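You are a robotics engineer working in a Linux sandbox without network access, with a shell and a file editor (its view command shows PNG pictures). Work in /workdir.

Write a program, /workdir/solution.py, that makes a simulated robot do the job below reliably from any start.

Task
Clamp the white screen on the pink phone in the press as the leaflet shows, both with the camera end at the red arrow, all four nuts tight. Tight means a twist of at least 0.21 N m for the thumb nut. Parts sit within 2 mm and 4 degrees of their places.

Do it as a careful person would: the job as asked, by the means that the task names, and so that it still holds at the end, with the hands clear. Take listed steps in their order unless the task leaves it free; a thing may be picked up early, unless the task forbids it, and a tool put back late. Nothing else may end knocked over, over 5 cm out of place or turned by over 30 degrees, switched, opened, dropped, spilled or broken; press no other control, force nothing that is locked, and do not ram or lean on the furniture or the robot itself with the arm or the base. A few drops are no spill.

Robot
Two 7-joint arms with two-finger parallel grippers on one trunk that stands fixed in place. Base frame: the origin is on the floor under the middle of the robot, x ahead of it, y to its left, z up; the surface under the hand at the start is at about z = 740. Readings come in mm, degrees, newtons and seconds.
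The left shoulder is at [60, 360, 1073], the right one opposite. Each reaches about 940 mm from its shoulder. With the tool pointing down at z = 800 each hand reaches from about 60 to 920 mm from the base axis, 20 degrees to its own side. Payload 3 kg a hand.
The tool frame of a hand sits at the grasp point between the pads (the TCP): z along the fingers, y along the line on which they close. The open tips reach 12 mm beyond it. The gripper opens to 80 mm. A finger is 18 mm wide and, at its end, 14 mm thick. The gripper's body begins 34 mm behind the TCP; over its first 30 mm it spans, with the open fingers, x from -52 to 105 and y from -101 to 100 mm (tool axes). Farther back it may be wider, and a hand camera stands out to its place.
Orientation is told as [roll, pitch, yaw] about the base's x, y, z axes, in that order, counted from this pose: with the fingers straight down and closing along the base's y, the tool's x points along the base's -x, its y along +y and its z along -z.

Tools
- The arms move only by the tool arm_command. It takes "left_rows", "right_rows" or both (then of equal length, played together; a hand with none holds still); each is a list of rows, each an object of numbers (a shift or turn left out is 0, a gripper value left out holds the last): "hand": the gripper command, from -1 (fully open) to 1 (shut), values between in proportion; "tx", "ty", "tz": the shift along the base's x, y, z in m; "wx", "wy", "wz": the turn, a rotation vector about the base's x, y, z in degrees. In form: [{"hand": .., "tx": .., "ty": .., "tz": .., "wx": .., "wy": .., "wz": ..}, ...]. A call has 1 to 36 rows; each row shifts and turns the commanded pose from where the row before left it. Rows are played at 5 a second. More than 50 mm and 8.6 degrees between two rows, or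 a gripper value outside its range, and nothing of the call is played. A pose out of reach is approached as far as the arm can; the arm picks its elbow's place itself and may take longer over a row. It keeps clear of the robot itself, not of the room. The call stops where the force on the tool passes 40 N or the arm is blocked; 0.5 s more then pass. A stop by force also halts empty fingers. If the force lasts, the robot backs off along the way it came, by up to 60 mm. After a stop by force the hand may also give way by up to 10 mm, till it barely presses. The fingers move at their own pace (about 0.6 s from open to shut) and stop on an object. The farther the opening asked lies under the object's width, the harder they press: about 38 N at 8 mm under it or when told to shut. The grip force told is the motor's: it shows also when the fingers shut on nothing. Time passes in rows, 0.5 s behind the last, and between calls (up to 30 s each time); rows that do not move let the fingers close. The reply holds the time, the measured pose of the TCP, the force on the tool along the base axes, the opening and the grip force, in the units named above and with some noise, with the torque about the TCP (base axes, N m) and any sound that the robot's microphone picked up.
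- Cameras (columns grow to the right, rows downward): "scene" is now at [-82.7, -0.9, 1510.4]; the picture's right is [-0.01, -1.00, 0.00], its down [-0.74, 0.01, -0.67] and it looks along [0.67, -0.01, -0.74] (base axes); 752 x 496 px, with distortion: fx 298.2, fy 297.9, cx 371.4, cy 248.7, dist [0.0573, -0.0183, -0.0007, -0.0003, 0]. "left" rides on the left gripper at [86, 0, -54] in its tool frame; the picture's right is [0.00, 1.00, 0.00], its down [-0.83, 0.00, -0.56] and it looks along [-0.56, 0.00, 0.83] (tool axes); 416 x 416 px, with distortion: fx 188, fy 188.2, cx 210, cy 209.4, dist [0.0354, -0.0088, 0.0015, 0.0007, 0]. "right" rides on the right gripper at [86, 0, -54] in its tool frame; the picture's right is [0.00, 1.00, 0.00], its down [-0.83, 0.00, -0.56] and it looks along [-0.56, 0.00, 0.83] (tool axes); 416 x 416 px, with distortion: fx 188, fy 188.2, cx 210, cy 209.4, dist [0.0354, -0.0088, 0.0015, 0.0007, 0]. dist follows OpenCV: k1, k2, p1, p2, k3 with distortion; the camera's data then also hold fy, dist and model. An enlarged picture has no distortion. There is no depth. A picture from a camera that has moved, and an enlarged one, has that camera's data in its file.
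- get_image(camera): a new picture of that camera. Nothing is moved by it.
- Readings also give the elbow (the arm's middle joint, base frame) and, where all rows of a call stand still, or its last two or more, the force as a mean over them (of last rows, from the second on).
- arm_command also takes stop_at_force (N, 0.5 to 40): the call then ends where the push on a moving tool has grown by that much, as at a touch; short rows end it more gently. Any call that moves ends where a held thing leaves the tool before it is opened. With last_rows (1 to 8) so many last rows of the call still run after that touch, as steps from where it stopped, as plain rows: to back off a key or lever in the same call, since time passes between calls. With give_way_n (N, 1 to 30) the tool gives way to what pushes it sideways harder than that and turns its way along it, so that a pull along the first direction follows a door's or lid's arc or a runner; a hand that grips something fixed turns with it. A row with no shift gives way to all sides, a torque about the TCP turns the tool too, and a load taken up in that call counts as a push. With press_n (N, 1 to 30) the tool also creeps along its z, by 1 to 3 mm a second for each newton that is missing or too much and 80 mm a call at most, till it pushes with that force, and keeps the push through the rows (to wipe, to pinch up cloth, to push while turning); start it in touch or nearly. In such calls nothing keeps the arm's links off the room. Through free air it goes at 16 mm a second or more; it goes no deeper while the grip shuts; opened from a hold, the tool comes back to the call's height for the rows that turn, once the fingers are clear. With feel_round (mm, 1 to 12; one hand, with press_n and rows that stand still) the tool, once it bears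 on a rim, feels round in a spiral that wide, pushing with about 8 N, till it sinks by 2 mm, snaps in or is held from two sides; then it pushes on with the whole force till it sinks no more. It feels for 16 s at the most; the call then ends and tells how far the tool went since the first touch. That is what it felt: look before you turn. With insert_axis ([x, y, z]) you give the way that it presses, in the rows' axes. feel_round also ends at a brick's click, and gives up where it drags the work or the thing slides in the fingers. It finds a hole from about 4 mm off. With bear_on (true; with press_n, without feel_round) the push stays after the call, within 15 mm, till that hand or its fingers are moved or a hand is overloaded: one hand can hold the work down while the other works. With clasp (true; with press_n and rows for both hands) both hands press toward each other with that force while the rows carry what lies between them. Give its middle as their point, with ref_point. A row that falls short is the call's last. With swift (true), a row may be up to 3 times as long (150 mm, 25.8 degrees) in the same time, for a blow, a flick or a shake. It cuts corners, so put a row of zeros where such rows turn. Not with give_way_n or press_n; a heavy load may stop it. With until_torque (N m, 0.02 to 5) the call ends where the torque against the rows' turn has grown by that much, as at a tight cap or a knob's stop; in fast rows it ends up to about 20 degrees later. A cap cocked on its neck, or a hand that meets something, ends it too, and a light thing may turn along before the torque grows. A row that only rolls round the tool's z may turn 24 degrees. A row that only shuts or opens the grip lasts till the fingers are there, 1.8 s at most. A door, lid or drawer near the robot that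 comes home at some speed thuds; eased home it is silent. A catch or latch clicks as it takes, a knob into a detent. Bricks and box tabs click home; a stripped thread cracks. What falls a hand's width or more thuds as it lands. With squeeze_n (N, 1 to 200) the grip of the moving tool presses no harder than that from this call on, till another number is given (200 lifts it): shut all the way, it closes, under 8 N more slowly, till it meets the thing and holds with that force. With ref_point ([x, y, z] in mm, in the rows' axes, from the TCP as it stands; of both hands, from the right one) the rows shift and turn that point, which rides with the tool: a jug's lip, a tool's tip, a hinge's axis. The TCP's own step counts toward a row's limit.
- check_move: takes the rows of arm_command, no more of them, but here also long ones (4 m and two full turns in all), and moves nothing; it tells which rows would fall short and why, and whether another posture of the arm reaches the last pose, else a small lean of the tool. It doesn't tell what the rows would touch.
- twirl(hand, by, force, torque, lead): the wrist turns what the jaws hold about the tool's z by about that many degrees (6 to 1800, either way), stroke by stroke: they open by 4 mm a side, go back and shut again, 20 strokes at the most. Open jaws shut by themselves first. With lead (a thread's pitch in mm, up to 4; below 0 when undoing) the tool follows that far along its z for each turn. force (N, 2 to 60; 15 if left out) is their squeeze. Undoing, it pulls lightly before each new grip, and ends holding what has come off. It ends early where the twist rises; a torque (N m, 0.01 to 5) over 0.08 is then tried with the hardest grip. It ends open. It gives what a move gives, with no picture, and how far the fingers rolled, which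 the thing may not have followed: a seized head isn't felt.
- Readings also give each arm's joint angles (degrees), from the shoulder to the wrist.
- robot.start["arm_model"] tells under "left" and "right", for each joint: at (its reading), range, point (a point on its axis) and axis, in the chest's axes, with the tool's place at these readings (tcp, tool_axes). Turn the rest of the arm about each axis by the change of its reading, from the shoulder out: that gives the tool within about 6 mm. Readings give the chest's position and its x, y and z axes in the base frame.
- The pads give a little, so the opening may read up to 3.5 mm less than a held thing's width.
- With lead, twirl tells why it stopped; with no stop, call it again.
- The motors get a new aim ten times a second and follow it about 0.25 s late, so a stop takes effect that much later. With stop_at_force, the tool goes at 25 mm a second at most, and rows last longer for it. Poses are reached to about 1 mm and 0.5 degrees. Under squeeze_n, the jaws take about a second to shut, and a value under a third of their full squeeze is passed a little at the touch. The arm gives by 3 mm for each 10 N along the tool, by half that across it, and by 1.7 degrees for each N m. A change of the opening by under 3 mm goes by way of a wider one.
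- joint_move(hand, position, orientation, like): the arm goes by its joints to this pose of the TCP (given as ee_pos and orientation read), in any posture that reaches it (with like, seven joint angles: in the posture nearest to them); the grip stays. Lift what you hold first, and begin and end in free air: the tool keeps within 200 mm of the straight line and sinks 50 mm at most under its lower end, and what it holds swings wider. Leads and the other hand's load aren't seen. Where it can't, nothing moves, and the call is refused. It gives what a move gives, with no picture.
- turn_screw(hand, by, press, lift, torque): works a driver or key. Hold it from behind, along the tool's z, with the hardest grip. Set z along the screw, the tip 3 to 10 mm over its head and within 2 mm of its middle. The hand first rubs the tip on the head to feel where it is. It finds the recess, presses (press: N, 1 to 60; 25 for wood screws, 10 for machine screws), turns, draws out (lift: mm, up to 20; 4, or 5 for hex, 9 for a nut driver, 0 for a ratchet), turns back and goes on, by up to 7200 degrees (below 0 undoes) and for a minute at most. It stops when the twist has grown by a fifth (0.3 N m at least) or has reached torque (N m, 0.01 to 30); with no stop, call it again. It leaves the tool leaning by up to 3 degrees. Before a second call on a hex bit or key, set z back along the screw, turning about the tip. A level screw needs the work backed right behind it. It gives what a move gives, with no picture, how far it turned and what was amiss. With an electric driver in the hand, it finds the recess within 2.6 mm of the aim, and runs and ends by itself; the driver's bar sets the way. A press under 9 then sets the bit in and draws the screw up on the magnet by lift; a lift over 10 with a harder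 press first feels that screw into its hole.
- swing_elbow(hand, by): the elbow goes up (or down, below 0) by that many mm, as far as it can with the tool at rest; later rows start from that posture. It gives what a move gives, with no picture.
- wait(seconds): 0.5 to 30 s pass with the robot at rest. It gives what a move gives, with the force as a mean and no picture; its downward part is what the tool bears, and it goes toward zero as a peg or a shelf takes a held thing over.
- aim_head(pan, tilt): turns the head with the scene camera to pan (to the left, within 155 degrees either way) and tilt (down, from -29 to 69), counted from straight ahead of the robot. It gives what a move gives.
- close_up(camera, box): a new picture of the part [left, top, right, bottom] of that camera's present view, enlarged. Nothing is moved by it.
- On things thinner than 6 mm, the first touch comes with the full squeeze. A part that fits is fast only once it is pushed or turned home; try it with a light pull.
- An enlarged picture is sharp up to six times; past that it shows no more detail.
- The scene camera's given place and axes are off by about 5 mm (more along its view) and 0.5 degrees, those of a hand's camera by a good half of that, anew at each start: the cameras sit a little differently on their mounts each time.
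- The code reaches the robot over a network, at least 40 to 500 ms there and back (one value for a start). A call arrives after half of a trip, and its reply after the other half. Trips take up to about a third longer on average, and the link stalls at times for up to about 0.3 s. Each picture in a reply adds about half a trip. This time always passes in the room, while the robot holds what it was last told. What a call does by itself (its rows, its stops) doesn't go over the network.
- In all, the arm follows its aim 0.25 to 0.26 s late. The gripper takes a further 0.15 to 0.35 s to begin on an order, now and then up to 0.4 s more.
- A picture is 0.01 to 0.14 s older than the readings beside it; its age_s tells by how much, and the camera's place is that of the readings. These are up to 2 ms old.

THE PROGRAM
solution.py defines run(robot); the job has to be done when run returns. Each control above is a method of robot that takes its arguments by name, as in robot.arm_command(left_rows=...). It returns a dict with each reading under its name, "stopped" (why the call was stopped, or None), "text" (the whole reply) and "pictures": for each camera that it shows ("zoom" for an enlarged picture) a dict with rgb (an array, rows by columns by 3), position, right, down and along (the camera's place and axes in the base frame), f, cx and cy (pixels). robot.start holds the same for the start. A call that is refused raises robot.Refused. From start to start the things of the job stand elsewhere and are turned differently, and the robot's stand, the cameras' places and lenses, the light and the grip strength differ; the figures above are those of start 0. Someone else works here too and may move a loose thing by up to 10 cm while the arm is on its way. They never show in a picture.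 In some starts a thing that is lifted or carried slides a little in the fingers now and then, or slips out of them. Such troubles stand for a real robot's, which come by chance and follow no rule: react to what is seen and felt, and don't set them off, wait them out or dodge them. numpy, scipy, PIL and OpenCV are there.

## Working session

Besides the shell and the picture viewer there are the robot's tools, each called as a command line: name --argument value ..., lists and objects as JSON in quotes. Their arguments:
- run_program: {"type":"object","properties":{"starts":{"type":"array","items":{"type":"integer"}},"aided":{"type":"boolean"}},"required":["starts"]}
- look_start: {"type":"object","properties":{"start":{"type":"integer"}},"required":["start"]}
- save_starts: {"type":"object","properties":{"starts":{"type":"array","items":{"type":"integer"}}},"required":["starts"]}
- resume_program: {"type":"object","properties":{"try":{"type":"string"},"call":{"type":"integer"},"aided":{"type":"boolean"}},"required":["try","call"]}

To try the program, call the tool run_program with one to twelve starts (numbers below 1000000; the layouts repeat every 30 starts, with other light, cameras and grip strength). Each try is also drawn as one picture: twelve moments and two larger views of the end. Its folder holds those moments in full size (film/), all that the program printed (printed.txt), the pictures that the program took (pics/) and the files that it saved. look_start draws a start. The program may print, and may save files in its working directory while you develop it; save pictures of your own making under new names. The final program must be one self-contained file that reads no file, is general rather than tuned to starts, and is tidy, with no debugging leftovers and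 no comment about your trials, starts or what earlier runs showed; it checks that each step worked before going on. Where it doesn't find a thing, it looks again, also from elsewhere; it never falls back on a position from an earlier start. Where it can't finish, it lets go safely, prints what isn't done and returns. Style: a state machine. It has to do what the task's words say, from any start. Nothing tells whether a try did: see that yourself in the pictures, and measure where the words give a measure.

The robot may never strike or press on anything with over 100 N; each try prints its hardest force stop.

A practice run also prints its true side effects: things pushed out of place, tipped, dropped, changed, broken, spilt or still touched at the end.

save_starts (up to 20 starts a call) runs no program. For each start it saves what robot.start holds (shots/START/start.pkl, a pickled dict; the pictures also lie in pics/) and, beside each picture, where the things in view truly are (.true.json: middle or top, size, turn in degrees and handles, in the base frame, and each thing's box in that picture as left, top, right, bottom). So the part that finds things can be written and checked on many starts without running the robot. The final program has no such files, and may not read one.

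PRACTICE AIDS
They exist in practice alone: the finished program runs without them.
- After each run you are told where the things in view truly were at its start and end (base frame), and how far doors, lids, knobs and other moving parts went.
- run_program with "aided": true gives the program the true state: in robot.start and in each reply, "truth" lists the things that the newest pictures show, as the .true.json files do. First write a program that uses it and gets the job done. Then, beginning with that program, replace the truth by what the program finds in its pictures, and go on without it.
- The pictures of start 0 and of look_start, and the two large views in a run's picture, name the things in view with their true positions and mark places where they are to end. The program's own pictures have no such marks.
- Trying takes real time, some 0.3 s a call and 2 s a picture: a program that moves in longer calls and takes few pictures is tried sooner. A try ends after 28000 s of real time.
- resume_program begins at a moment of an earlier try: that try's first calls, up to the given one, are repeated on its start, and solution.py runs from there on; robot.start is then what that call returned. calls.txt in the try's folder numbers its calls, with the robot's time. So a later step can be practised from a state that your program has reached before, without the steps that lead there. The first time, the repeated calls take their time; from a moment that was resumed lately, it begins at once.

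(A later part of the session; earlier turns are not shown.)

```bash
cd /workdir/dev; cat p2_vision.py
```

```text
# --------------------------------------------------------------------------- pictures

class View:
    """One picture with the pose of its camera and whatever hides part of it."""

    def __init__(self, picture, pose=None, hidden_by=(), grey=None):
        axes = np.array([picture["right"], picture["down"], picture["along"]], float).T
        self.pose = pose or Pose(picture["position"], Rotation.from_matrix(axes).as_matrix())
        self.hidden_by = list(hidden_by)
        self.rgb = cv2.GaussianBlur(np.asarray(picture["rgb"], np.float32), (0, 0), 0.8)
        self.size = np.array(self.rgb.shape[1::-1])
        self.focal = np.array([picture["f"], picture.get("fy", picture["f"])], float)
        self.centre = np.array([picture["cx"], picture["cy"]], float)
        self.distortion = np.array(picture.get("dist", np.zeros(5)), float)
        self.grey = self.commonest_grey() if grey is None else grey

    def project(self, points, pose=None):
        local = (pose or self.pose).inverse() * points
        flat = local[..., :2] / np.maximum(local[..., 2:], 1.0)
        if self.distortion.any():
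            k1, k2, p1, p2 = self.distortion[:4]
            x, y = flat[..., 0], flat[..., 1]
            r2 = np.minimum(x * x + y * y, 3.0)
            gain = 1 + k1 * r2 + k2 * r2 * r2
            flat = np.stack([x * gain + 2 * p1 * x * y + p2 * (r2 + 2 * x * x),
                             y * gain + 2 * p2 * x * y + p1 * (r2 + 2 * y * y)], axis=-1)
        return self.centre + self.focal * flat

    def on_plane(self, pixel, z):
        matrix = np.array([[self.focal[0], 0, self.centre[0]], [0, self.focal[1], self.centre[1]], [0, 0, 1]])
        flat = cv2.undistortPoints(np.array([[pixel]], float), matrix, self.distortion)[0, 0]
        ray = self.pose.R @ np.append(flat, 1)
        return self.pose.p + ray * (z - self.pose.p[2]) / min(ray[2], -1e-3)

    def pixels_per_mm(self, point):
        return self.focal[0] / max(1.0, (point - self.pose.p) @ self.pose.R[:, 2])

    def inside(self, pixels, margin=2):
        return ((pixels > margin) & (pixels < self.size - 1 - margin)).all(axis=-1)

    def sees(self, points):
        free = self.inside(self.project(points))
        for solid in self.hidden_by:
            free &= solid.first_hit(self.pose.p, points, grown=1.0) > 1
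        return free

    def sample(self, pixels):
        where = [pixels[..., 1], pixels[..., 0]]
        return np.stack([map_coordinates(self.rgb[..., c], where, order=1, mode="nearest")
                         for c in range(3)], axis=-1)

    def colours(self, points):
        """The colours of those of the points that are in sight."""
        return self.sample(self.project(points[self.sees(points)]))

    def commonest_grey(self):
        """The colour of neutral grey in this picture, taken from the table and the press."""
        pixels = self.rgb[::4, ::4].reshape(-1, 3) + 1
        spread = np.ptp(pixels, axis=1) / pixels.max(axis=1)
        plain = pixels[(spread <= max(0.25, np.quantile(spread, 0.1))) & (pixels.min(axis=1) > 50)]
        return np.median(plain if len(plain) else pixels, axis=0)


def yellowness(rgb):
    return 0.4 * rgb[..., 0] + 0.6 * rgb[..., 1] - rgb[..., 2]


def patch(x_range, y_range, z, step=1.0):
    x, y = np.meshgrid(np.arange(x_range[0], x_range[1] + 1e-6, step),
                       np.arange(y_range[0], y_range[1] + 1e-6, step))
    return np.stack([x, y, np.full_like(x, z)], axis=-1).reshape(-1, 3).astype(float)


# --------------------------------------------------------------------------- fitting shapes

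class EdgeProbe:
    """Short lines across the edges of a shape, where a view would show them at a pose."""

    STEP = 0.5

    def __init__(self, view, shape, pose, reach_mm):
        self.view = view
        eye = pose.inverse() * view.pose.p
        sight = unit(eye - shape.points)
        facing_a, facing_b = ((sight * face).sum(axis=1) > 0.02 for face in (shape.face_a, shape.face_b))
        outward = unit(np.cross(shape.tangents, sight))
        outward *= np.where((outward * (shape.face_a + shape.face_b)).sum(axis=1) < 0, -1, 1)[:, None]
        usable = (facing_a ^ facing_b) if shape.yellow else (facing_a | facing_b)
        for solid in shape.solids:
            if shape.yellow:
                usable &= np.isinf(solid.first_hit(eye, shape.points + 0.4 * outward))
            else:
                usable &= solid.first_hit(eye, shape.points, grown=0.3) > 0.97
        usable &= view.sees(pose * shape.points)
        self.points = shape.points[usable]
        self.lengthwise = np.abs(shape.tangents[usable, 0]) > 0.7
        self.pixels = view.project(pose * self.points)
        along = unit(view.project(pose * (self.points + 0.2 * shape.tangents[usable])) - self.pixels)
        across = view.project(pose * (self.points + 0.2 * outward[usable])) - self.pixels
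        self.normals = unit(across - along * (across * along).sum(axis=1, keepdims=True))
        self.scale = view.pixels_per_mm(pose * shape.middle)
        self.half = int(max(2.0, reach_mm * self.scale) / self.STEP) + 1
        offsets = np.arange(-self.half - 2, self.half + 3) * self.STEP
        lines = self.pixels[:, None] + offsets[:, None] * self.normals[:, None]
        colour = np.mean([view.sample(lines + k * along[:, None]) for k in (-1.2, 0, 1.2)], axis=0)
        inner, outer = colour[:, :-4], colour[:, 4:]
        step = yellowness(inner - outer).clip(0) if shape.yellow else np.linalg.norm(inner - outer, axis=2)
        self.strength = step / (0.05 * (inner + outer).mean(axis=2) + 5)

    def shift(self, pose, camera=None):
        """How far, in pixels, each point lies along its line when the shape is at this pose."""
        return ((self.view.project(pose * self.points, camera) - self.pixels) * self.normals).sum(axis=1)

    def find(self):
        """Notes where each line crosses its best edge, and whether there is one."""
        offsets = np.arange(-self.half, self.half + 1)
        weighted = self.strength * np.exp(-0.7 * (offsets / self.half) ** 2)
        best = np.clip(weighted.argmax(axis=1), 1, 2 * self.half - 1)
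        before, peak, after = (self.strength[np.arange(len(best)), best + k] for k in (-1, 0, 1))
        fraction = np.clip(0.5 * (before - after) / np.minimum(before - 2 * peak + after, -1e-6), -1, 1)
        self.found = (best - self.half + fraction) * self.STEP
        self.good = (peak > 0.6) & (peak >= np.maximum(before, after) * 0.97)
        return self

    def errors(self, pose, camera=None):
        return ((self.shift(pose, camera) - self.found) / self.scale)[self.good]

    def agrees(self, pose):
        return self.good & (np.abs(self.shift(pose) - self.found) < max(0.45 * self.scale, 1.2))


def twisted(pose, pivot, twist):
    """The pose shifted by twist[:3] and turned by twist[3:] about the pivot."""
    rotation = turn(twist[3:])
    return Pose(pivot + twist[:3] + rotation @ (pose.p - pivot), rotation @ pose.R)


def freedoms(shift=(0, 0, 0), rotation=(0, 0, 0), axes=np.eye(3)):
    """The twists by which a pose may be wrong: so many mm along, and degrees about, three axes."""
    rows = [np.append(axes[:, i] * size, np.zeros(3)) for i, size in enumerate(shift) if size]
    rows += [np.append(np.zeros(3), axes[:, i] * size) for i, size in enumerate(rotation) if size]
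    return np.array(rows)


def search_pose(views, shape, pose, free):
    """The pose within three freedoms at which the shape's edges lie on most edges in the views."""
    pivot = pose * shape.middle
    steps = np.linspace(-1, 1, 21)
    grid = np.array(list(itertools.product(steps, repeat=len(free))), np.float32)
    sizes = np.linalg.norm(free[:, :3], axis=1) + np.radians(np.linalg.norm(free[:, 3:], axis=1)) * shape.radius
    votes = -0.5 * (grid ** 2).sum(axis=1)
    for view in views:
        probe = EdgeProbe(view, shape, pose, sizes.sum())
        if not len(probe.points):
            continue
        slopes = np.array([probe.shift(twisted(pose, pivot, 0.1 * twist)) * 10 for twist in free], np.float32)
        slack = max(1, round(0.05 * sizes.max() * probe.scale / probe.STEP))
        support = maximum_filter1d(np.tanh(0.6 * probe.strength), 2 * slack + 1, axis=1)
        index = np.clip(np.rint(grid @ slopes / probe.STEP).astype(int) + probe.half, 0, 2 * probe.half)
        votes = votes + support[np.arange(len(support)), index].sum(axis=1)
    return twisted(pose, pivot, grid[votes.argmax()] @ free)


def refine_pose(views, shape, pose, free, reaches=(1.5, 0.8, 0.5)):
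    """The nearby pose that fits the edges best, and the share of the edges that agree with it."""
    start, pivot = pose, pose * shape.middle
    amounts = np.zeros(len(free))
    for reach in reaches:
        probes = [EdgeProbe(view, shape, pose, reach).find() for view in views]
        if sum(probe.good.sum() for probe in probes) < 10:
            return pose, 0.0

        def residuals(trial):
            moved = twisted(start, pivot, trial @ free)
            return np.concatenate([probe.errors(moved) for probe in probes] + [0.15 * trial])

        amounts = least_squares(residuals, amounts, loss="soft_l1", f_scale=0.15).x
        pose = twisted(start, pivot, amounts @ free)
    agreeing = np.concatenate([probe.agrees(pose) for probe in probes])
    lengthwise = np.concatenate([probe.lengthwise for probe in probes])
    shares = [(agreeing[group].sum() + agreeing.mean()) / (group.sum() + 1) for group in (lengthwise, ~lengthwise)]
    return pose, math.sqrt(shares[0] * shares[1])


def fit_pose(views, shape, pose, wide, fine=None):
    """Searches within the wide freedoms, then refines with the fine ones added."""
    pose = search_pose(views, shape, pose, wide)
    pose = search_pose(views, shape, pose, 0.25 * wide)
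    return refine_pose(views, shape, pose, wide if fine is None else np.vstack([wide, fine]))


def on_table(shift, yaw):
    return freedoms((shift, shift, 0), (0, 0, yaw))


# --------------------------------------------------------------------------- finding things

HALF_TURN = Pose.level(0, 0, 0, 180)


@dataclass(eq=False)
class Part:
    """A part of the kit at a pose, with the share of its edges that a picture confirmed."""
    name: str
    pose: Pose
    quality: float = 0.0

    @property
    def shape(self):
        return SHAPES[self.name]

    @property
    def middle(self):
        return self.pose * self.shape.middle

    @property
    def heights(self):
        return (self.pose * self.shape.corners)[:, 2]

    @property
    def toppled(self):
        return self.pose.tilt > 45

    def gap_to(self, other):
        return float(np.linalg.norm((self.middle - other.middle)[:2]))


def colour_classes(rgb, grey):
    """For each colour of the kit, which of these pixels have it."""
    balanced = rgb / grey + 0.02
    red, green, blue = np.moveaxis(balanced, -1, 0)
    most, least = balanced.max(axis=-1), balanced.min(axis=-1)
    return {
        "blue": (blue > 1.9 * red) & (blue > 1.2 * green) & (blue > 0.4),
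        "red": (red > 1.7 * np.maximum(green, blue)) & (blue > 0.7 * green) & (red > 0.4),
        "pink": (red > 1.15 * green) & (blue > 1.05 * green) & (blue > 0.55 * red) & (red > 0.45),
        "yellow": (blue < 0.58 * green) & (green > 0.62 * red) & (green < 1.1 * red) & (red > 0.3),
        "green": green > 1.25 * red,
        "dark": most < 0.62,
        "light": (least > 0.68) & (most < 1.3 * least),
    }


def colour_share(view, points, colour):
    """The share of the visible points that have this colour, or None if too few are in sight."""
    colours = view.colours(points)
    return float(colour_classes(colours, view.grey)[colour].mean()) if len(colours) > 0.3 * len(points) else None


def face_match(view, part):
    """How well the worst of the visible fields of a flat part's face has its colour."""
    top = part.shape.high[2]
    shares = [colour_share(view, part.pose * patch((x - half_x, x + half_x), (y - half_y, y + half_y), top), colour)
              for colour, half_x, half_y, x, y in FACES[part.name]]
    return min((share for share in shares if share is not None), default=0.0)


def find_figures(view, plane, reach, figures, yaws=range(-90, 90, 3)):
    """The likeliest poses of each figure (rectangles, fields) in a plane, near that plane's origin."""
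    cell = 2.0
    count = int(reach / cell)
    axis = np.arange(-count, count + 1) * cell
    grid = np.stack(np.meshgrid(axis, axis, [0], indexing="ij"), axis=-1)[:, :, 0]
    candidates = [[] for _ in figures]

    def mean_over(image, half_x, half_y, x, y):
        means = cv2.blur(image, (int(2 * half_y / cell) | 1, int(2 * half_x / cell) | 1))
        return np.roll(means, (-round(x / cell), -round(y / cell)), (0, 1))

    pixels = view.project(plane * grid).astype(np.float32)
    top = cv2.remap(view.rgb, pixels[..., 0], pixels[..., 1], cv2.INTER_LINEAR, borderMode=cv2.BORDER_REPLICATE)
    classes = colour_classes(top, view.grey)
    colours = {field[0] for _, fields in figures for field in fields}
    for yaw in yaws:
        def upright(image):
            matrix = cv2.getRotationMatrix2D((count, count), -yaw, 1)
            return cv2.warpAffine(image.astype(np.float32), matrix, top.shape[:2], borderMode=cv2.BORDER_REPLICATE)
        image, masks = upright(top), {colour: upright(classes[colour]) for colour in colours}
        level = cv2.transform(image, np.full((1, 3), 0.1)) + 12
        steps = [np.sqrt(cv2.transform(cv2.Sobel(image, -1, k, 1 - k, ksize=1) ** 2, np.ones((1, 3)))) / level
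                 for k in (0, 1)]
        ends, flanks = (cv2.dilate(np.tanh(1.5 * np.maximum(0, steps[k] - steps[1 - k])),
                                   np.ones((3, 1) if k == 0 else (1, 3))) for k in (0, 1))
        for found, (rectangles, fields) in zip(candidates, figures):
            cues = [mean_over(masks[colour], *field) for colour, *field in fields]
            for (half_x, half_y, x, y), sign in itertools.product(rectangles, (1, -1)):
                cues.append(mean_over(ends, 0, 0.85 * half_y, x + sign * half_x, y))
                cues.append(mean_over(flanks, 0.85 * half_x, 0, x, y + sign * half_y))
            score = np.exp(np.mean(np.log(np.maximum(cues, 0.002)), axis=0))
            peaks = np.argwhere((score == cv2.dilate(score, np.ones((9, 9)))) & (score > 0.3))
            found += [(score[i, j], plane * Pose.level(0, 0, 0, yaw) * Pose((axis[i], axis[j], 0)))
                      for i, j in peaks]
    results = []
    for found in candidates:
        kept = []
        for score, pose in sorted(found, key=lambda candidate: -candidate[0])[:400]:
            if len(kept) < 6 and all(pose.gap_to(other) > 16 for _, other in kept):
                kept.append((score, pose))
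        results.append(kept)
    return results


def camera_end_sign(view, part):
    """+1 if the camera end of the phone or screen is at the pose's +x end, -1 if not, 0 if unclear."""
    z = part.shape.high[2]
    scores = []
    for end in (part.pose, part.pose * HALF_TURN):
        if part.name == "phone":
            scores.append(colour_share(view, end * patch((34, 56), (-24, 24), z), "green"))
        else:
            bezel = view.colours(end * patch((53, 58), (-10, 10), z, 0.5)).mean(axis=1)
            scores.append(1 - np.quantile(bezel, 0.3) / np.quantile(bezel, 0.85) if len(bezel) > 200 else None)
    if None in scores or abs(scores[0] - scores[1]) < 0.06:
        return 0
    return 1 if scores[0] > scores[1] else -1


def find_slabs(view, centre, reach, names, wanted):
    """The flat parts whose undersides lie at about the centre's height, where wanted(place) holds."""
    figures = [([(62, SHAPES[name].high[1], 0, 0)], FACES[name]) for name in names]
    parts = []
    for name, found in zip(names, find_figures(view, Pose(centre + 6 * Z), reach, figures)):
        for score, pose in found:
            if wanted(pose.p) and score > 0.6 * found[0][0]:
                ends = [pose, pose * HALF_TURN] if name in ("phone", "screen") else [pose]
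                fits = [Part(name, *fit_pose([view], SHAPES[name], end.at_height(centre[2]), on_table(7, 3)))
                        for end in ends]
                part = max(fits, key=lambda fit: fit.quality + (len(fits) > 1 and camera_end_sign(view, fit)))
                if part.quality > 0.35 and face_match(view, part) > 0.4:
                    parts.append(Part(name, part.pose, (2 * score + part.quality) / 3))
    kept = []
    for part in sorted(parts, key=lambda part: -part.quality):
        if all(part.gap_to(other) > 18 for other in kept):
            kept.append(part)
    return kept


def find_press(view, centre, reach, empty_sockets):
    """The pose of the press, known by its sockets or the stops in them and by its red arrow, or None."""
    if empty_sockets:
        height = 0.0
        figure = ([(95, 65, 0, 0)] + [(10.25, 10.25, x, y) for x, y in empty_sockets],
                  [("yellow", 7, 7, x, y) for x, y in SOCKETS if (x, y) not in empty_sockets])
    else:
        height = STOP_TOP
        figure = ([], [("yellow", 7, 7, x * 1.03, y * 1.06) for x, y in SOCKETS])
    shape = press_shape(empty_sockets)
    yaws = range(0, 360 if 0 < len(empty_sockets) < len(SOCKETS) else 180, 3)
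    fits = []
    for _, pose in find_figures(view, Pose(centre + height * Z), reach, [figure], yaws)[0]:
        for turned in (pose, pose * HALF_TURN):
            turned, quality = fit_pose([view], shape, turned.at_height(centre[2]), on_table(8, 4))
            if quality > 0.4 and (colour_share(view, turned * patch((83, 87), (-3, 3), 0), "red") or 0) > 0.4:
                fits.append((quality, turned))
    return max(fits, key=lambda fit: fit[0], default=(0, None))[1]


def find_leaflet(view, press):
    """The pose of the leaflet behind the press, known by its ruled grid of drawings, or None."""
    rules = np.vstack([on_leaflet(np.linspace(-195, 195, 14), up) for up in LEAFLET_ROWS]
                      + [on_leaflet(across, np.linspace(105, 260, 8)) for across in LEAFLET_COLUMNS])
    drawings = np.vstack([on_leaflet(np.array([-152, -50, 50, 152]) + aside, up)
                          for up in (135, 222) for aside in (-15, 0, 15)]
                         + [on_leaflet(np.array([45, 10, -95, -130, -155]), 48)])
    grey = view.rgb.mean(axis=2)
    paper = cv2.morphologyEx(grey, cv2.MORPH_CLOSE, np.ones((5, 5)))
    line = np.minimum((paper - grey) / (paper + 5), 0.06) / 0.06

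    def contrast(read):
        lanes = np.quantile(read(paper, rules), 0.2, axis=1)
        return (lanes - read(grey, drawings).mean(axis=1)) / (lanes + 30)

    def best(around, reach, step, yaws, score):
        places = patch((-reach[0], reach[0]), (-reach[1], reach[1]), 0, step) + around
        scored = []
        for yaw in yaws:
            def read(image, points):
                pixels = view.project(points @ turn(Z * yaw).T + places[:, None]).astype(np.float32)
                return cv2.remap(image, pixels[..., 0], pixels[..., 1], cv2.INTER_LINEAR,
                                 borderMode=cv2.BORDER_REPLICATE)
            scores = score(read)
            scored.append((scores.max(), yaw, *places[scores.argmax()]))
        value, yaw, x, y, z = max(scored)
        return value, Pose.level(x, y, z, yaw)

    def ruled(read):
        return read(line, rules).mean(axis=1) + contrast(read)

    _, pose = best(press.p + (210, 0, -PRESS_THICKNESS), (150, 240), 10, np.arange(-27, 28, 3), contrast)
    _, pose = best(pose.p, (30, 16), 2, pose.yaw + np.arange(-8, 8.1, 1), ruled)
    value, pose = best(pose.p, (3, 3), 0.5, pose.yaw + np.arange(-1, 1.1, 0.25), ruled)
    return pose if value > 0.8 else None


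# The faces that a small part can rest on, as turns from upright.
RESTING_TURNS = {
    "corner stop": [(0, 0, 0), (90, 0, 0), (-90, 0, 0), (0, 90, 0), (0, -90, 0), (180, 0, 0)],
    "thumb nut": [(0, 0, 0), (90, 0, 0), (180, 0, 0)],
}


def resting_pose(name, rotation, x, y, z, yaw):
    """The pose of a part that rests on a surface, with its middle over (x, y)."""
    shape = SHAPES[name]
    matrix = turn(Z * yaw) @ turn(rotation)
    drop = 0 if not any(rotation) else (shape.corners @ matrix.T)[:, 2].min()
    return Pose(np.array([x, y, z - drop]) - (matrix @ shape.middle) * (1, 1, 0), matrix)


def silhouette(view, shape, pose, origin, size):
    mask = np.zeros(size[::-1], np.uint8)
    for solid in shape.solids:
        hull = cv2.convexHull(np.rint((view.project(pose * solid.corners) - origin) * 16).astype(np.int32))
        cv2.fillConvexPoly(mask, hull, 1, shift=4)
    return mask


def match_small_part(view, mask, pixel, z, fallen):
    """The stop or nut whose silhouette explains the yellow round this pixel best."""
    place = view.on_plane(pixel, z + 12)
    scale = view.pixels_per_mm(place)
    half, slack = int(30 * scale) + 4, int(16 * scale)
    padded = cv2.copyMakeBorder(mask, *[half + slack] * 4, cv2.BORDER_CONSTANT).astype(np.float32)
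    column, row = np.rint(pixel).astype(int)
    window = padded[row:row + 2 * (half + slack) + 1, column:column + 2 * (half + slack) + 1]
    rim = np.ones((2 * max(1, round(2 * scale)) + 1,) * 2, np.uint8)
    matches = []
    for name, rotations in RESTING_TURNS.items():
        for rotation in rotations if fallen else rotations[:1]:
            span = 360 if name == "corner stop" or rotation[0] == 90 else 30
            for yaw in range(0, span, 15):
                pose = resting_pose(name, rotation, place[0], place[1], z, yaw)
                body = silhouette(view, SHAPES[name], pose, (column - half, row - half), (2 * half + 1,) * 2)
                ring = cv2.dilate(body, rim) - body
                template = (body / max(1, body.sum()) - 0.4 * ring / max(1, ring.sum())).astype(np.float32)
                _, score, _, offset = cv2.minMaxLoc(cv2.matchTemplate(window, template, cv2.TM_CCORR))
                shift = view.on_plane(np.add(pixel, offset) - slack, z + 12) - place
                matches.append((score, len(matches), name, pose.moved(shift)))
    parts = []
    for score, _, name, pose in sorted(matches, reverse=True)[:8]:
        if score > 0.65:
            pose, quality = refine_pose([view], SHAPES[name], pose, on_table(4, 15), (2.5, 1.5, 0.8, 0.5))
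            parts.append(Part(name, pose, quality))
    return max(parts, key=lambda part: part.quality - 0.12 * part.toppled, default=None)


def find_small_parts(view, z, wanted, known=(), fallen=False):
    """The stops and nuts in a view, other than the known ones, where wanted(place) holds."""
    def cover(part):
        margin = 2 * round(1 + 2 * view.pixels_per_mm(part.middle)) + 1
        return cv2.dilate(silhouette(view, part.shape, part.pose, (0, 0), tuple(view.size)), np.ones((margin, margin)))

    mask = colour_classes(view.rgb, view.grey)["yellow"].astype(np.uint8)
    unexplained = mask.copy()
    for part in known:
        unexplained[cover(part) > 0] = 0
    parts = []
    for _ in range(40):
        filled = cv2.morphologyEx(unexplained, cv2.MORPH_CLOSE, np.ones((3, 3), np.uint8))
        count, labels, stats, centres = cv2.connectedComponentsWithStats(filled)
        blobs = []
        for i in range(1, count):
            place = view.on_plane(centres[i], z + 12)
            area = stats[i, cv2.CC_STAT_AREA] / view.pixels_per_mm(place) ** 2
            if 220 < area < 7000 and wanted(place):
                blobs.append((area, i))
        if not blobs:
            break
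        area, i = min(blobs)
        blob = (labels == i).astype(np.uint8)
        pixel = centres[i] if area < 1100 else cv2.minMaxLoc(cv2.distanceTransform(blob, cv2.DIST_L2, 3))[3]
        part = match_small_part(view, mask, np.array(pixel, float), z, fallen)
        if part and part.quality > 0.45 and all(part.gap_to(other) > 15 for other in [*parts, *known]):
            parts.append(part)
            blob = cover(part)
        unexplained[blob > 0] = 0
    return parts


def is_in_place(view, part):
    """Whether the scene camera still shows a part at its pose."""
    pose, quality = refine_pose([view], part.shape, part.pose, on_table(3, 2), (3, 1.5, 0.8, 0.5))
    return (quality > 0.45 and pose.gap_to(part.pose) < 5
            and (part.name in SMALL_PARTS or face_match(view, Part(part.name, pose)) > 0.4))


def laid_flat(part, heights):
    """The pose of a part that lies all but flat at one of these heights, laid exactly so; else None."""
    axis = part.pose.R[:, np.abs(part.pose.R[2]).argmax()]
    axis = axis * np.sign(axis[2])
    slant = unit(np.cross(axis, Z)) * angle_between(axis, Z)
    level = Part(part.name, twisted(part.pose, part.middle, np.append(np.zeros(3), slant)))
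    underside = level.heights.min() if level.toppled else level.pose.p[2]
    drop = min(underside - np.array(heights), key=abs)
    flat = abs(drop) < 1.5 and np.abs(level.heights - part.heights).max() < 1.5
    return level.pose.moved(-Z * drop) if flat else None


def measure_part(views, part, heights, doubt):
    """A part that lies within so many mm of its supposed pose, measured from close by."""
    turning = doubt * min(3.0, 50 / part.shape.radius)
    fine = freedoms((0, 0, 1)) if laid_flat(part, heights) else freedoms((0, 0, 2), (4, 4, 0))
    seen = Part(part.name, *fit_pose(views, part.shape, part.pose, on_table(doubt, turning), fine))
    flat = laid_flat(seen, heights)
    return Part(part.name, *refine_pose(views, part.shape, flat, on_table(1, 1))) if flat else seen


def locate_part(views, name, place, heights, guesses, known, wanted):
    """A part of this name, other than the known ones, from two close views of a place; or None.

    It is sought on surfaces at the given heights, and at the guessed poses.
    """
    shape = SHAPES[name]
    guesses = list(guesses)
    for view, z in itertools.product(views, heights):
        if name in SMALL_PARTS:
            small = [part for part in known if part.name in SMALL_PARTS]
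            guesses += [part.pose for part in find_small_parts(view, z, wanted, small, True) if part.name == name]
        else:
            figure = ([(62, shape.high[1], 0, 0)], FACES[name])
            found = find_figures(view, Pose((place[0], place[1], z + shape.high[2])), 190, [figure])[0]
            guesses += [pose.at_height(z) for _, pose in found[:2]]
    if name in ("phone", "screen"):
        guesses += [pose * HALF_TURN for pose in guesses]
    elif name == "thumb nut":
        guesses += [pose * Pose((0, 0, 14), turn(X * 180)) for pose in guesses]
    parts = []
    for pose in guesses:
        part = Part(name, *refine_pose(views, shape, pose, freedoms((8, 8, 8), (8, 8, 8)), (8, 5, 3, 1.5, 0.8, 0.5)))
        if (part.quality > 0.6 and part.heights.min() > min(heights) - 2.5
                and all(part.gap_to(other) > 15 for other in known if other.name == name)
                and (name in SMALL_PARTS or max(face_match(view, part) for view in views) > 0.5)):
            parts.append(Part(name, laid_flat(part, heights) or part.pose, part.quality))
    return max(parts, key=lambda part: part.quality - 0.12 * part.toppled, default=None)


def measure_in_hand(view, shape, tool, held):
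    """A held part's pose in the tool's frame: it may have slid along the pads or swung between them."""
    fine = freedoms((0, 0.5, 0), (0.5, 0, 0.7), tool.R)
    best = fit_pose([view], shape, tool * held, freedoms((4, 0, 2.5), (0, 5, 0), tool.R), fine)
    for swing in (0, 25, -25, 50, -50):
        if swing == 0 or best[1] < 0.5:
            guess = tool * twisted(held, 8 * Z, np.append(5 * Z, swing * Y))
            fit = fit_pose([view], shape, guess, freedoms((6, 0, 6), (0, 15, 0), tool.R), fine)
            best = fit if fit[1] > best[1] + 0.03 else best
    return tool.inverse() * best[0], best[1]
```

```bash
cd /workdir/dev; cat p3_arm.py; cat dbg.py; cat x8.py; cat build.py; cat s.sh
```

```text
# --------------------------------------------------------------------------- the arms

class Setback(Exception):
    """A step did not work out, and the work has to be looked at afresh."""


def tool_pose(x, y, z, yaw, lean=(0, 0, 0)):
    """The tool pointing down, turned by yaw and then leant by a rotation vector."""
    return Pose((x, y, z), turn(lean) @ turn(Z * yaw) @ TOOL_DOWN)


def yaw_and_lean(tool):
    (xx, yx, zx), (xy, yy, zy), (_, _, zz) = tool.R.tolist()
    level = max(math.hypot(zx, zy), 1e-9)
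    lean = np.array([zy, -zx, 0.0]) * (math.degrees(math.atan2(level, -zz)) / level)
    return math.degrees(math.atan2(-xy - yx, yy - xx)), lean


class Link:
    """The robot, with its newest readings."""

    def __init__(self, robot):
        self.robot = robot
        self.readings = dict(robot.start)

    def call(self, control, **arguments):
        try:
            reply = getattr(self.robot, control)(**arguments)
        except self.robot.Refused as refusal:
            raise Setback(f"{control} was refused: {refusal}") from refusal
        self.readings.update(reply)
        return reply

    def close_up(self, camera, lens, points):
        """An enlarged picture of that part of a camera's view which holds these points."""
        pixels = lens.project(points)
        low, high = pixels.min(axis=0), pixels.max(axis=0)
        half = lens.size / 2 * np.clip(((high - low) / lens.size).max(), 0.17, 0.995)
        middle = np.clip((low + high) / 2, half, lens.size - half)
        box = [int(value) for value in (*(middle - half), *(middle + half))]
        return self.call("close_up", camera=camera, box=box)["pictures"]["zoom"]


class SceneCamera:
    """The camera in the head."""

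    AIMS = (None, (0, 48), (-12, 56), (12, 42))

    def __init__(self, link):
        self.link = link
        self.lens = View(link.robot.start["pictures"]["scene"])
        self.correction = Pose()

    def views_of(self, points):
        """Views of these points: with the head as it is, then turned other ways."""
        for aim in self.AIMS:
            if aim:
                self.link.call("aim_head", pan=aim[0], tilt=aim[1])
                self.lens = View(self.link.call("get_image", camera="scene")["pictures"]["scene"])
            view = View(self.link.close_up("scene", self.lens, points))
            view.pose = view.pose * self.correction
            yield view

    def correct(self, seen, true):
        """Takes out the camera's error, given where it saw a thing and where that truly is."""
        camera = self.lens.pose
        self.correction = camera.inverse() * true * seen.inverse() * camera * self.correction


class Arm:
    """One arm with its gripper and its camera."""

    STILL = {"tx": 0.0}
    TURN_STEP = 8.0
    ROLL_STEP = 23.5
    REACH = 795.0
    WRIST_RANGE = (-192.0, 102.0)
    EASY_JOINTS = [9.0, 3.0, 5.0, 125.0, 0.0, 51.0, 15.0]

    def __init__(self, link, name):
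        self.link, self.name = link, name
        self.side = 1 if name == "left" else -1
        self.shoulder = np.array([60.0, 360.0 * self.side])
        self.lens = View(link.robot.start["pictures"][name])
        self.mount = MOUNT
        self.grey = None
        self.parked = False
        self.failed_poses = []

    def reading(self, what):
        return self.link.readings[f"{self.name}_{what}"]

    @property
    def pose(self):
        rotation = Rotation.from_euler("xyz", self.reading("orientation"), degrees=True)
        return Pose(self.reading("ee_pos"), rotation.as_matrix() @ TOOL_DOWN)

    @property
    def opening(self):
        return self.reading("width")

    def bearing(self, tool):
        offset = tool.p[:2] - self.shoulder
        return math.degrees(math.atan2(offset[1], offset[0]))

    def wrist_angle(self, tool):
        """About what the last joint reads with the tool at this pose."""
        return wrap(self.side * (yaw_and_lean(tool)[0] - self.bearing(tool)) + 45) - 45

    def stretch(self, tool):
        return float(np.linalg.norm((tool * (0, 0, -200))[:2] - self.shoulder))

    def reaches(self, tool):
        low, high = self.WRIST_RANGE
        return low < self.wrist_angle(tool) < high and 250 < self.stretch(tool) < self.REACH

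    def within_reach(self, tool):
        """The pose, drawn towards the shoulder if it is too far out."""
        shortfall = max(0.0, self.stretch(tool) - self.REACH + 15)
        return tool.moved(shortfall * unit(np.append(self.shoulder - tool.p[:2], 0)))

    def rows_between(self, start, goal, step):
        """A straight line that begins and ends gently, turning the way round that the wrist can follow."""
        yaws = [self.bearing(tool) + self.side * self.wrist_angle(tool) for tool in (start, goal)]
        leans = [yaw_and_lean(tool)[1] for tool in (start, goal)]
        angle = abs(yaws[1] - yaws[0]) + np.linalg.norm(leans[1] - leans[0])
        count = max(1, math.ceil(np.linalg.norm(goal.p - start.p) / step), math.ceil(angle / self.TURN_STEP))
        paces = np.ones(count) if count < 3 else np.array([1, 2, *[3] * (count - 2), 2, 1])
        way = [tool_pose(*(start.p + s * (goal.p - start.p)), yaws[0] + s * (yaws[1] - yaws[0]),
                         leans[0] + s * (leans[1] - leans[0])) for s in [0, *np.cumsum(paces) / paces.sum()]]
        return [dict(zip(("tx", "ty", "tz", "wx", "wy", "wz"),
                         map(float, (*(b.p - a.p) / 1000, *a.rotation_to(b)))))
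                for a, b in zip(way, way[1:])]

    def play(self, rows, **options):
        """Plays the rows; tells why they were stopped, or None."""
        self.parked = False
        expected = self.pose.p
        for first in range(0, len(rows), 36):
            if np.linalg.norm(self.pose.p - expected) > 10:
                return "a row fell short"
            batch = rows[first:first + 36]
            stopped = self.link.call("arm_command", **{f"{self.name}_rows": batch}, **options)["stopped"]
            if stopped:
                return stopped
            expected = expected + [1000 * sum(row.get(axis, 0) for row in batch) for axis in ("tx", "ty", "tz")]
        return None

    def move(self, *goals, step=40.0, **options):
        poses = [self.pose, *goals]
        rows = [row for a, b in zip(poses, poses[1:]) for row in self.rows_between(a, b, step)]
        return self.play(rows + [self.STILL], **options)

    def travel(self, goal, height, step=40.0):
        """Goes to the goal by way of a safe height."""
        for _ in range(2):
            way = [pose.at_height(height) for pose in (self.pose, goal) if pose.p[2] < height - 3]
            stopped = self.move(*way, goal, step=step)
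            if stopped:
                break
            if np.linalg.norm(self.pose.p - goal.p) < 8 and np.linalg.norm(self.pose.rotation_to(goal)) < 4:
                return
        if not stopped:
            self.failed_poses.append(goal)
        raise Setback(f"the {self.name} hand did not get where it was sent ({stopped or 'out of reach'})")

    def lower(self, goal, guarded=20.0):
        """Goes down to the goal, feeling for a touch on the last stretch; tells why it stopped short."""
        if self.pose.p[2] > goal.p[2] + guarded + 5:
            stopped = self.move(goal.moved(Z * guarded), step=20.0)
            if stopped:
                return stopped
        return self.move(goal, step=5.0, stop_at_force=7)

    def rise(self, height, step=15.0):
        """Goes straight up."""
        if self.pose.p[2] < height - 1:
            stopped = self.move(self.pose.at_height(height), step=step)
            if stopped:
                raise Setback(f"the {self.name} hand was stopped on its way up ({stopped})")

    def set_opening(self, opening):
        self.play([{"hand": float(np.clip(1 - opening / 40, -1, 1))}] + [self.STILL] * 2)

    def shut(self, squeeze=200):
        return self.play([{"hand": 1.0}] + [self.STILL] * 2, squeeze_n=squeeze)

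    def grips(self, width):
        """Whether the fingers are shut on a thing of about this width."""
        if self.reading("grasp_force") < 5:
            self.play([self.STILL] * 4)
        return abs(self.opening + 1 - width) < 4 and self.reading("grasp_force") >= 5

    def feel_into(self, force, reach):
        """Presses down, feeling round for the way in."""
        self.play([self.STILL] * 10, press_n=force, feel_round=reach, insert_axis=[0, 0, -1])

    def screw(self, angle, step, sinking=0.0, **options):
        """Turns the upright tool clockwise, as seen from above, by so many degrees a row."""
        count = max(1, math.ceil(abs(angle) / step))
        return self.play([{"wz": -angle / count, "tz": -sinking / count / 1000}] * count + [self.STILL], **options)

    def wind_up(self, angle):
        """Turns the upright tool back, if the wrist has no room to screw on by this angle."""
        low, high = self.WRIST_RANGE
        wrist = self.wrist_angle(self.pose)
        room = wrist - low if self.side > 0 else high - wrist
        if room < angle + 5:
            self.screw(room - angle - 6, self.ROLL_STEP)

    def park(self, height):
        """Goes aside, out of the other arm's way and out of the scene camera's sight of the work."""
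        if not self.parked:
            rest = tool_pose(450, 460 * self.side, 1020, 0)
            self.travel(rest, height)
            self.link.call("joint_move", hand=self.name, position=rest.p.tolist(), orientation=[0, 0, 0],
                           like=self.EASY_JOINTS)
            self.parked = True

    def look(self, points, hidden_by=()):
        """A view of these points from the hand's camera."""
        self.lens.pose = self.pose * self.mount
        picture = self.link.close_up(self.name, self.lens, points)
        own = [solid.at(self.pose) for solid in fingers(round(self.opening)) + PALM]
        return View(picture, self.pose * self.mount, own + list(hidden_by), self.grey)


def box_round(pose, shape, margin):
    """The corners of a box that holds a shape with a margin round it."""
    spare = np.array([margin, margin, 1.0])
    return pose * np.array(list(itertools.product(*zip(shape.low - spare, shape.high + spare))))


def square_round(pose, half_x, half_y, margin=0.0):
    return pose * np.array([(x, y, 0) for x, y in rectangle(half_x + margin, half_y + margin)])


# Yaw, pitch, height and forward offset of the tool over the press.
CALIBRATION_SIGHTS = ((0, 0, 115, 44), (0, 22, 105, 86), (-60, -14, 125, 13), (-140, 0, 115, 44))


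def calibrate_camera(arm, press):
    """Finds how the hand's camera sits on its mount, from several sights of the empty press.

    Returns the pose of the press, which is measured along with it.
    """
    views, tools, seen = [], [], []
    for yaw, pitch, height, offset in CALIBRATION_SIGHTS:
        facing = Pose.level(*press.p, yaw * arm.side)
        tool = arm.within_reach(facing * tool_pose(offset, 0, height, 0, Y * pitch))
        arm.travel(tool, press.p[2] + 115)
        views.append(arm.look(square_round(press, 80, 45, margin=8 if views else 22)))
        tools.append(arm.pose)
        fits = [fit_pose(views[-1:], press_shape(SOCKETS), press.moved(Z * rise), on_table(20, 4),
                         freedoms((0, 0, 4), (1, 1, 0))) for rise in (0, 6, -6, 12, -12)]
        seen.append(max(fits, key=lambda fit: fit[1])[0])
        press = Pose.level(*seen[0].p, seen[0].yaw)
    shape = press_shape(SOCKETS, outline=False)
    probes = [EdgeProbe(view, shape, pose, 0.8).find() for view, pose in zip(views, seen)]

    def unpack(values):
        return MOUNT * Pose(values[:3], turn(values[3:6])), press.moved(values[6:9], Z * values[9])

    def residuals(values):
        mount, pose = unpack(values)
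        errors = [probe.errors(pose, tool * mount) for probe, tool in zip(probes, tools)]
        return np.concatenate(errors + [values[:6] * (0.05, 0.05, 0.05, 0.3, 0.3, 0.3)])

    values = np.zeros(10)
    for scale in (1.0, 0.2, 0.15):
        values = least_squares(residuals, values, loss="soft_l1", f_scale=scale).x
        mount, pose = unpack(values)
        for view, tool in zip(views, tools):
            view.pose = tool * mount
        probes = [EdgeProbe(view, shape, pose, 0.8).find() for view in views]
    errors = np.abs(residuals(values))
    print('calib', arm.name, values.round(2), pose.p.round(2), round(pose.yaw, 2), len(errors), np.median(errors).round(3))
    if len(errors) < 300 or np.median(errors) > 0.3:
        raise Setback(f"the {arm.name} camera could not be calibrated on the press")
    arm.mount, arm.grey = mount, np.median([view.grey for view in views], axis=0)
    return pose


import pickle as _pk
_shots=[]
_call=Link.call
def _logged(self,control,**a):
    r=_call(self,control,**a)
    h=a.get('hand') or a.get('camera') or ('left' if 'left_rows' in a else 'right')
    R=self.readings
    if h=='scene':
        if control in('close_up','get_image'): _shots.append(dict(hand=h,pic=r['pictures']['zoom' if control=='close_up' else h]))
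        return r
    if control=='close_up':
        _shots.append(dict(hand=h,pic=r['pictures']['zoom'],pos=R[h+'_ee_pos'],ori=R[h+'_orientation'],width=R[h+'_width'],t=R['t']))
        print(f'  [shot {len(_shots)-1}]')
    else:
        o={k:v for k,v in a.items() if not k.endswith('_rows') and k not in('hand','like','position','orientation')}
        extra=[l for l in r['text'].split('\n') if l and (not l.startswith(('left','right','chest','head','t:','stop')) or 'short' in l)]
        print('  ',control[:5],h[0],o or '',R['t'],R[h+'_ee_pos'],R[h+'_orientation'],'F',R[h+'_force'],'Tz',R[h+'_ft_torque'][2],'w',R[h+'_width'],R[h+'_grasp_force'],'j7',R[h+'_joint angles'][6],(r['stopped'] or '').split('; the comm')[0].replace('stopped in ',''),extra or '')
    return r
Link.call=_logged
def dump(): _pk.dump(_shots,open('shots.pkl','wb'))
def ps(p): 
    return f"{p.p.round(1)} yaw {p.yaw:.1f} tilt {p.tilt:.1f}"

np.set_printoptions(suppress=True)
_linit=Link.__init__
def _init(self,robot):
    pics=robot.start.get('pictures') or {}
    if not all(c in pics for c in ('left','right','scene')):
        robot.start['pictures']={c:robot.get_image(camera=c)['pictures'][c] for c in ('left','right','scene')}
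    _linit(self,robot)
Link.__init__=_init

import time as _time
_t0=_time.time()
def trace(tag,pose=None,q=None):
    print('#',tag,ps(pose) if pose else '', '' if q is None else f'q{q:.2f}')
def _wrap(name):
    f=getattr(Job,name)
    def g(self):
        print(f'== {name} [{_time.time()-_t0:.0f}s real, {_time.process_time():.0f} cpu]')
        r=f(self)
        if name=='choose' and self.plan and r is State.APPROACH:
            p=self.plan; t=p.part.pose*p.grip; print('# plan',p.arm.name,p.part.name,p.part.pose.p.round(),'cost',round(p.cost,2),'wrist',round(p.arm.wrist_angle(t)),'lean',yaw_and_lean(t)[1].round(),'seat',p.seat and p.seat.pose.p,'rest',p.rest and p.rest.p)
        if name=='survey': print('# loose',[(p.name[:6],p.pose.p.round().tolist(),round(p.pose.yaw),round(p.pose.tilt),round(p.quality,2)) for p in self.bench.loose],'leaflet',ps(self.bench.leaflet))
        return r
    setattr(Job,name,g)
for _s in State:
    if _s is not State.END: _wrap(_s.name.lower())
def run(robot):
    job=Job(robot)
    try: job.run()
    finally:
        dump(); print('setbacks',len(job.setbacks)); print('.'*10+'\n'+(' '*99+'\n')*25)
_drops={'corner stop':[(0,35),(0,-22),(0,0)],'black pad':[(0,0)],'phone':[(0,8)],'screen':[(5,0)],'clamp bar':[(0,0)],'thumb nut':[(0,35)]}
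_grasp=Job.grasp
def _g(self):
    p=self.plan; d=_drops.get(p.part.name)
    if not d or p.part.toppled or getattr(p.part,'again',0) or not p.seat: return _grasp(self)
    roll,pitch=d.pop(0); arm=p.arm; rise=arm.rise
    def r(h,step=15):
        arm.rise=rise
        arm.move(arm.pose.moved(55*Z)*Pose(R=turn(Y*pitch)@turn(X*roll)),step=10)
        arm.play([{'hand':1-(arm.opening+5)/40},arm.STILL,arm.STILL,{'hand':1},arm.STILL,arm.STILL]); print('# FORCED DROP',p.part.name)
        rise(h,step)
    arm.rise=r
    return _grasp(self)
Job.grasp=_g
_look=Job.look_for
def _l(self,name,place):
    r=_look(self,name,place)
    key=name.split()[-1] if name!='phone' else 'body'
    print('# truth',[(t['centre'],t['yaw'],t.get('tilt')) for t in self.link.readings.get('truth',[]) if key in t['name'] and np.hypot(*(np.array(t['centre'][:2])-place[:2]))<110])
    if r: print('# middle',self.bench.loose[-1].middle.round(1))
    return r
Job.look_for=_l
_run=Job.run_nut_down
def _r(self): return State.FINISH
Job.run_nut_down=_r
import sys,os
d='/workdir/dev/'
src=''.join(open(d+f).read() for f in ['p1_geometry.py','p2_vision.py','p3_arm.py','p4_job.py'] if os.path.exists(d+f))
open(d+'sol.py','w').write(src)
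for f in sys.argv[1:]: src+='\n\n'+open(d+f).read()
open('/workdir/solution.py','w').write(src)
#!/bin/bash
# summary of a run folder
grep -E '^(#|Setback|Not|The|setb|Trace|  File|[A-Za-z]*Error)|twirl' /workdir/runs/$1/printed.txt | grep -v '^# loose' | cut -c1-${2:-170}
```

```bash
cd /workdir/dev; cat ed.py; grep -n "wide_opening\|HANDLES\|as_held\|FINGER_PLAY" p*.py t_plan.py | cut -c1-150; cat t_plan.py
```

```text
def sub(f,a,b,n=1):
    s=open(f).read(); assert s.count(a)>=1,(f,a)
    if n==1: assert s.count(a)==1,(f,a,s.count(a))
    open(f,'w').write(s.replace(a,b))
def between(f,start,end,new):
    s=open(f).read(); assert s.count(start)==1,(f,start,s.count(start)); a=s.index(start); b=s.index(end,a+1) if end else len(s)
    open(f,'w').write(s[:a]+new+s[b:])
p4_job.py:164:HANDLES = {
p4_job.py:170:FINGER_PLAY = 5.0
p4_job.py:179:def wide_opening(name):
p4_job.py:180:    return HANDLES[name].width + 2 * FINGER_PLAY
p4_job.py:185:    handle, part = HANDLES[name], Part(name, pose)
p4_job.py:205:def as_held(name, loose):
p4_job.py:207:    normal = max((loose.R @ turn(Z * direction) @ X for direction in HANDLES[name].directions), key=lambda n: n[1])
p4_job.py:220:    tips = np.vstack([finger.corners for finger in fingers(round(wide_opening(name)))])
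p4_job.py:255:        self.gripper = gripper(round(wide_opening(name)))
p4_job.py:284:                held = as_held(self.name, tool.inverse() * start)
p4_job.py:581:        arm.set_opening(wide_opening(part.name))
p4_job.py:616:        if arm.shut() or not arm.grips(HANDLES[part.name].width):
p4_job.py:620:        self.held = as_held(part.name, arm.pose.inverse() * part.pose)
p4_job.py:627:        return self.held is not None and self.plan.arm.grips(HANDLES[self.plan.part.name].width)
p4_job.py:707:        self.plan.arm.set_opening(wide_opening(self.plan.part.name))
p4_job.py:775:        arm.set_opening(wide_opening("thumb nut"))
p4_job.py:798:            if not arm.grips(HANDLES["thumb nut"].width):
p4_job.py:801:            arm.set_opening(wide_opening("thumb nut"))
p4_job.py:836:        if arm.grips(HANDLES["thumb nut"].width) and arm.screw(90, 3, until_torque=SNUG_TORQUE):
p4_job.py:841:        arm.set_opening(wide_opening("thumb nut"))
p4_job.py:873:                    arm.set_opening(arm.opening + 2 * FINGER_PLAY)
import sys,time,json,geo,sol
from sol import *
from t_scene import truth
class R: pass
NAMES={'corner stop':'corner stop','black rubber pad':'black pad','pink phone body':'phone','white phone screen':'screen','red rubber pad':'red pad','pressure plate':'pressure plate','clamp bar':'clamp bar','thumb nut':'thumb nut'}
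PRESS_AT={0:(715,-20,879,-42,-10),1:(677,30,853,-4,-11.7),2:(723,-14,873,45,-1.5),3:(673,32,846,11,3.3),4:(623,37,798,98,-7.2),5:(616,-122,764,-192,-2),6:(669,-81,823,-82,-2.8),7:(667,-82,804,-67,-11),8:(712,-64,881,-123,-10),9:(618,-16,740,-3,-.5)}
import pickle
for s in eval(sys.argv[1]):
    r=R(); r.start=pickle.load(open(f'/workdir/shots/{s}/start.pkl','rb')); job=Job(r); b=job.bench
    v=View(geo.load(f'007_start{s}')[1]); x,y,lx,ly,lyaw=PRESS_AT[s]
    b.press=Pose.level(x,y,754,-90); b.leaflet=Pose.level(lx,ly,740,lyaw)
    job.add_loose_parts(v,b.support_heights[:1]); b.homes=[Part(p.name,p.pose) for p in b.loose]
    if len(sys.argv)>2:
        rng=np.random.default_rng(s+int(sys.argv[2]))
        for name in SMALL_PARTS:
            p=[p for p in b.loose if p.name==name][rng.integers(4)]; rot=RESTING_TURNS[name][rng.integers(1,len(RESTING_TURNS[name]))]
            p.pose=resting_pose(name,rot,*p.middle[:2],740,rng.uniform(0,360)); print(name,rot,p.middle.round())
    t0=time.time(); o=[]
    for a in job.arms: a.parked=True
    while b.open_seats():
        try: st=job.choose()
        except Setback as e: o.append(str(e)); break
        if st is not State.APPROACH: o.append(st.name); break
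        p=job.plan; t=p.part.pose*p.grip
        for a in job.arms: a.parked=a is not p.arm
        o.append(f"{p.part.name.split()[-1][:4]} {p.arm.name[0]}{p.cost:.1f}"+(f" L{np.linalg.norm(yaw_and_lean(t)[1]):.0f}" if np.linalg.norm(yaw_and_lean(t)[1])>1 else '')+(' REST' if p.rest else ''))
        if p.rest: p.part.pose=p.rest; o[-1]+=f' t{p.rest.tilt:.0f}'
        else: b.loose.remove(p.part); b.filled[p.seat]=p.seat.pose
    print(s,round(time.time()-t0),'|'.join(o))
```

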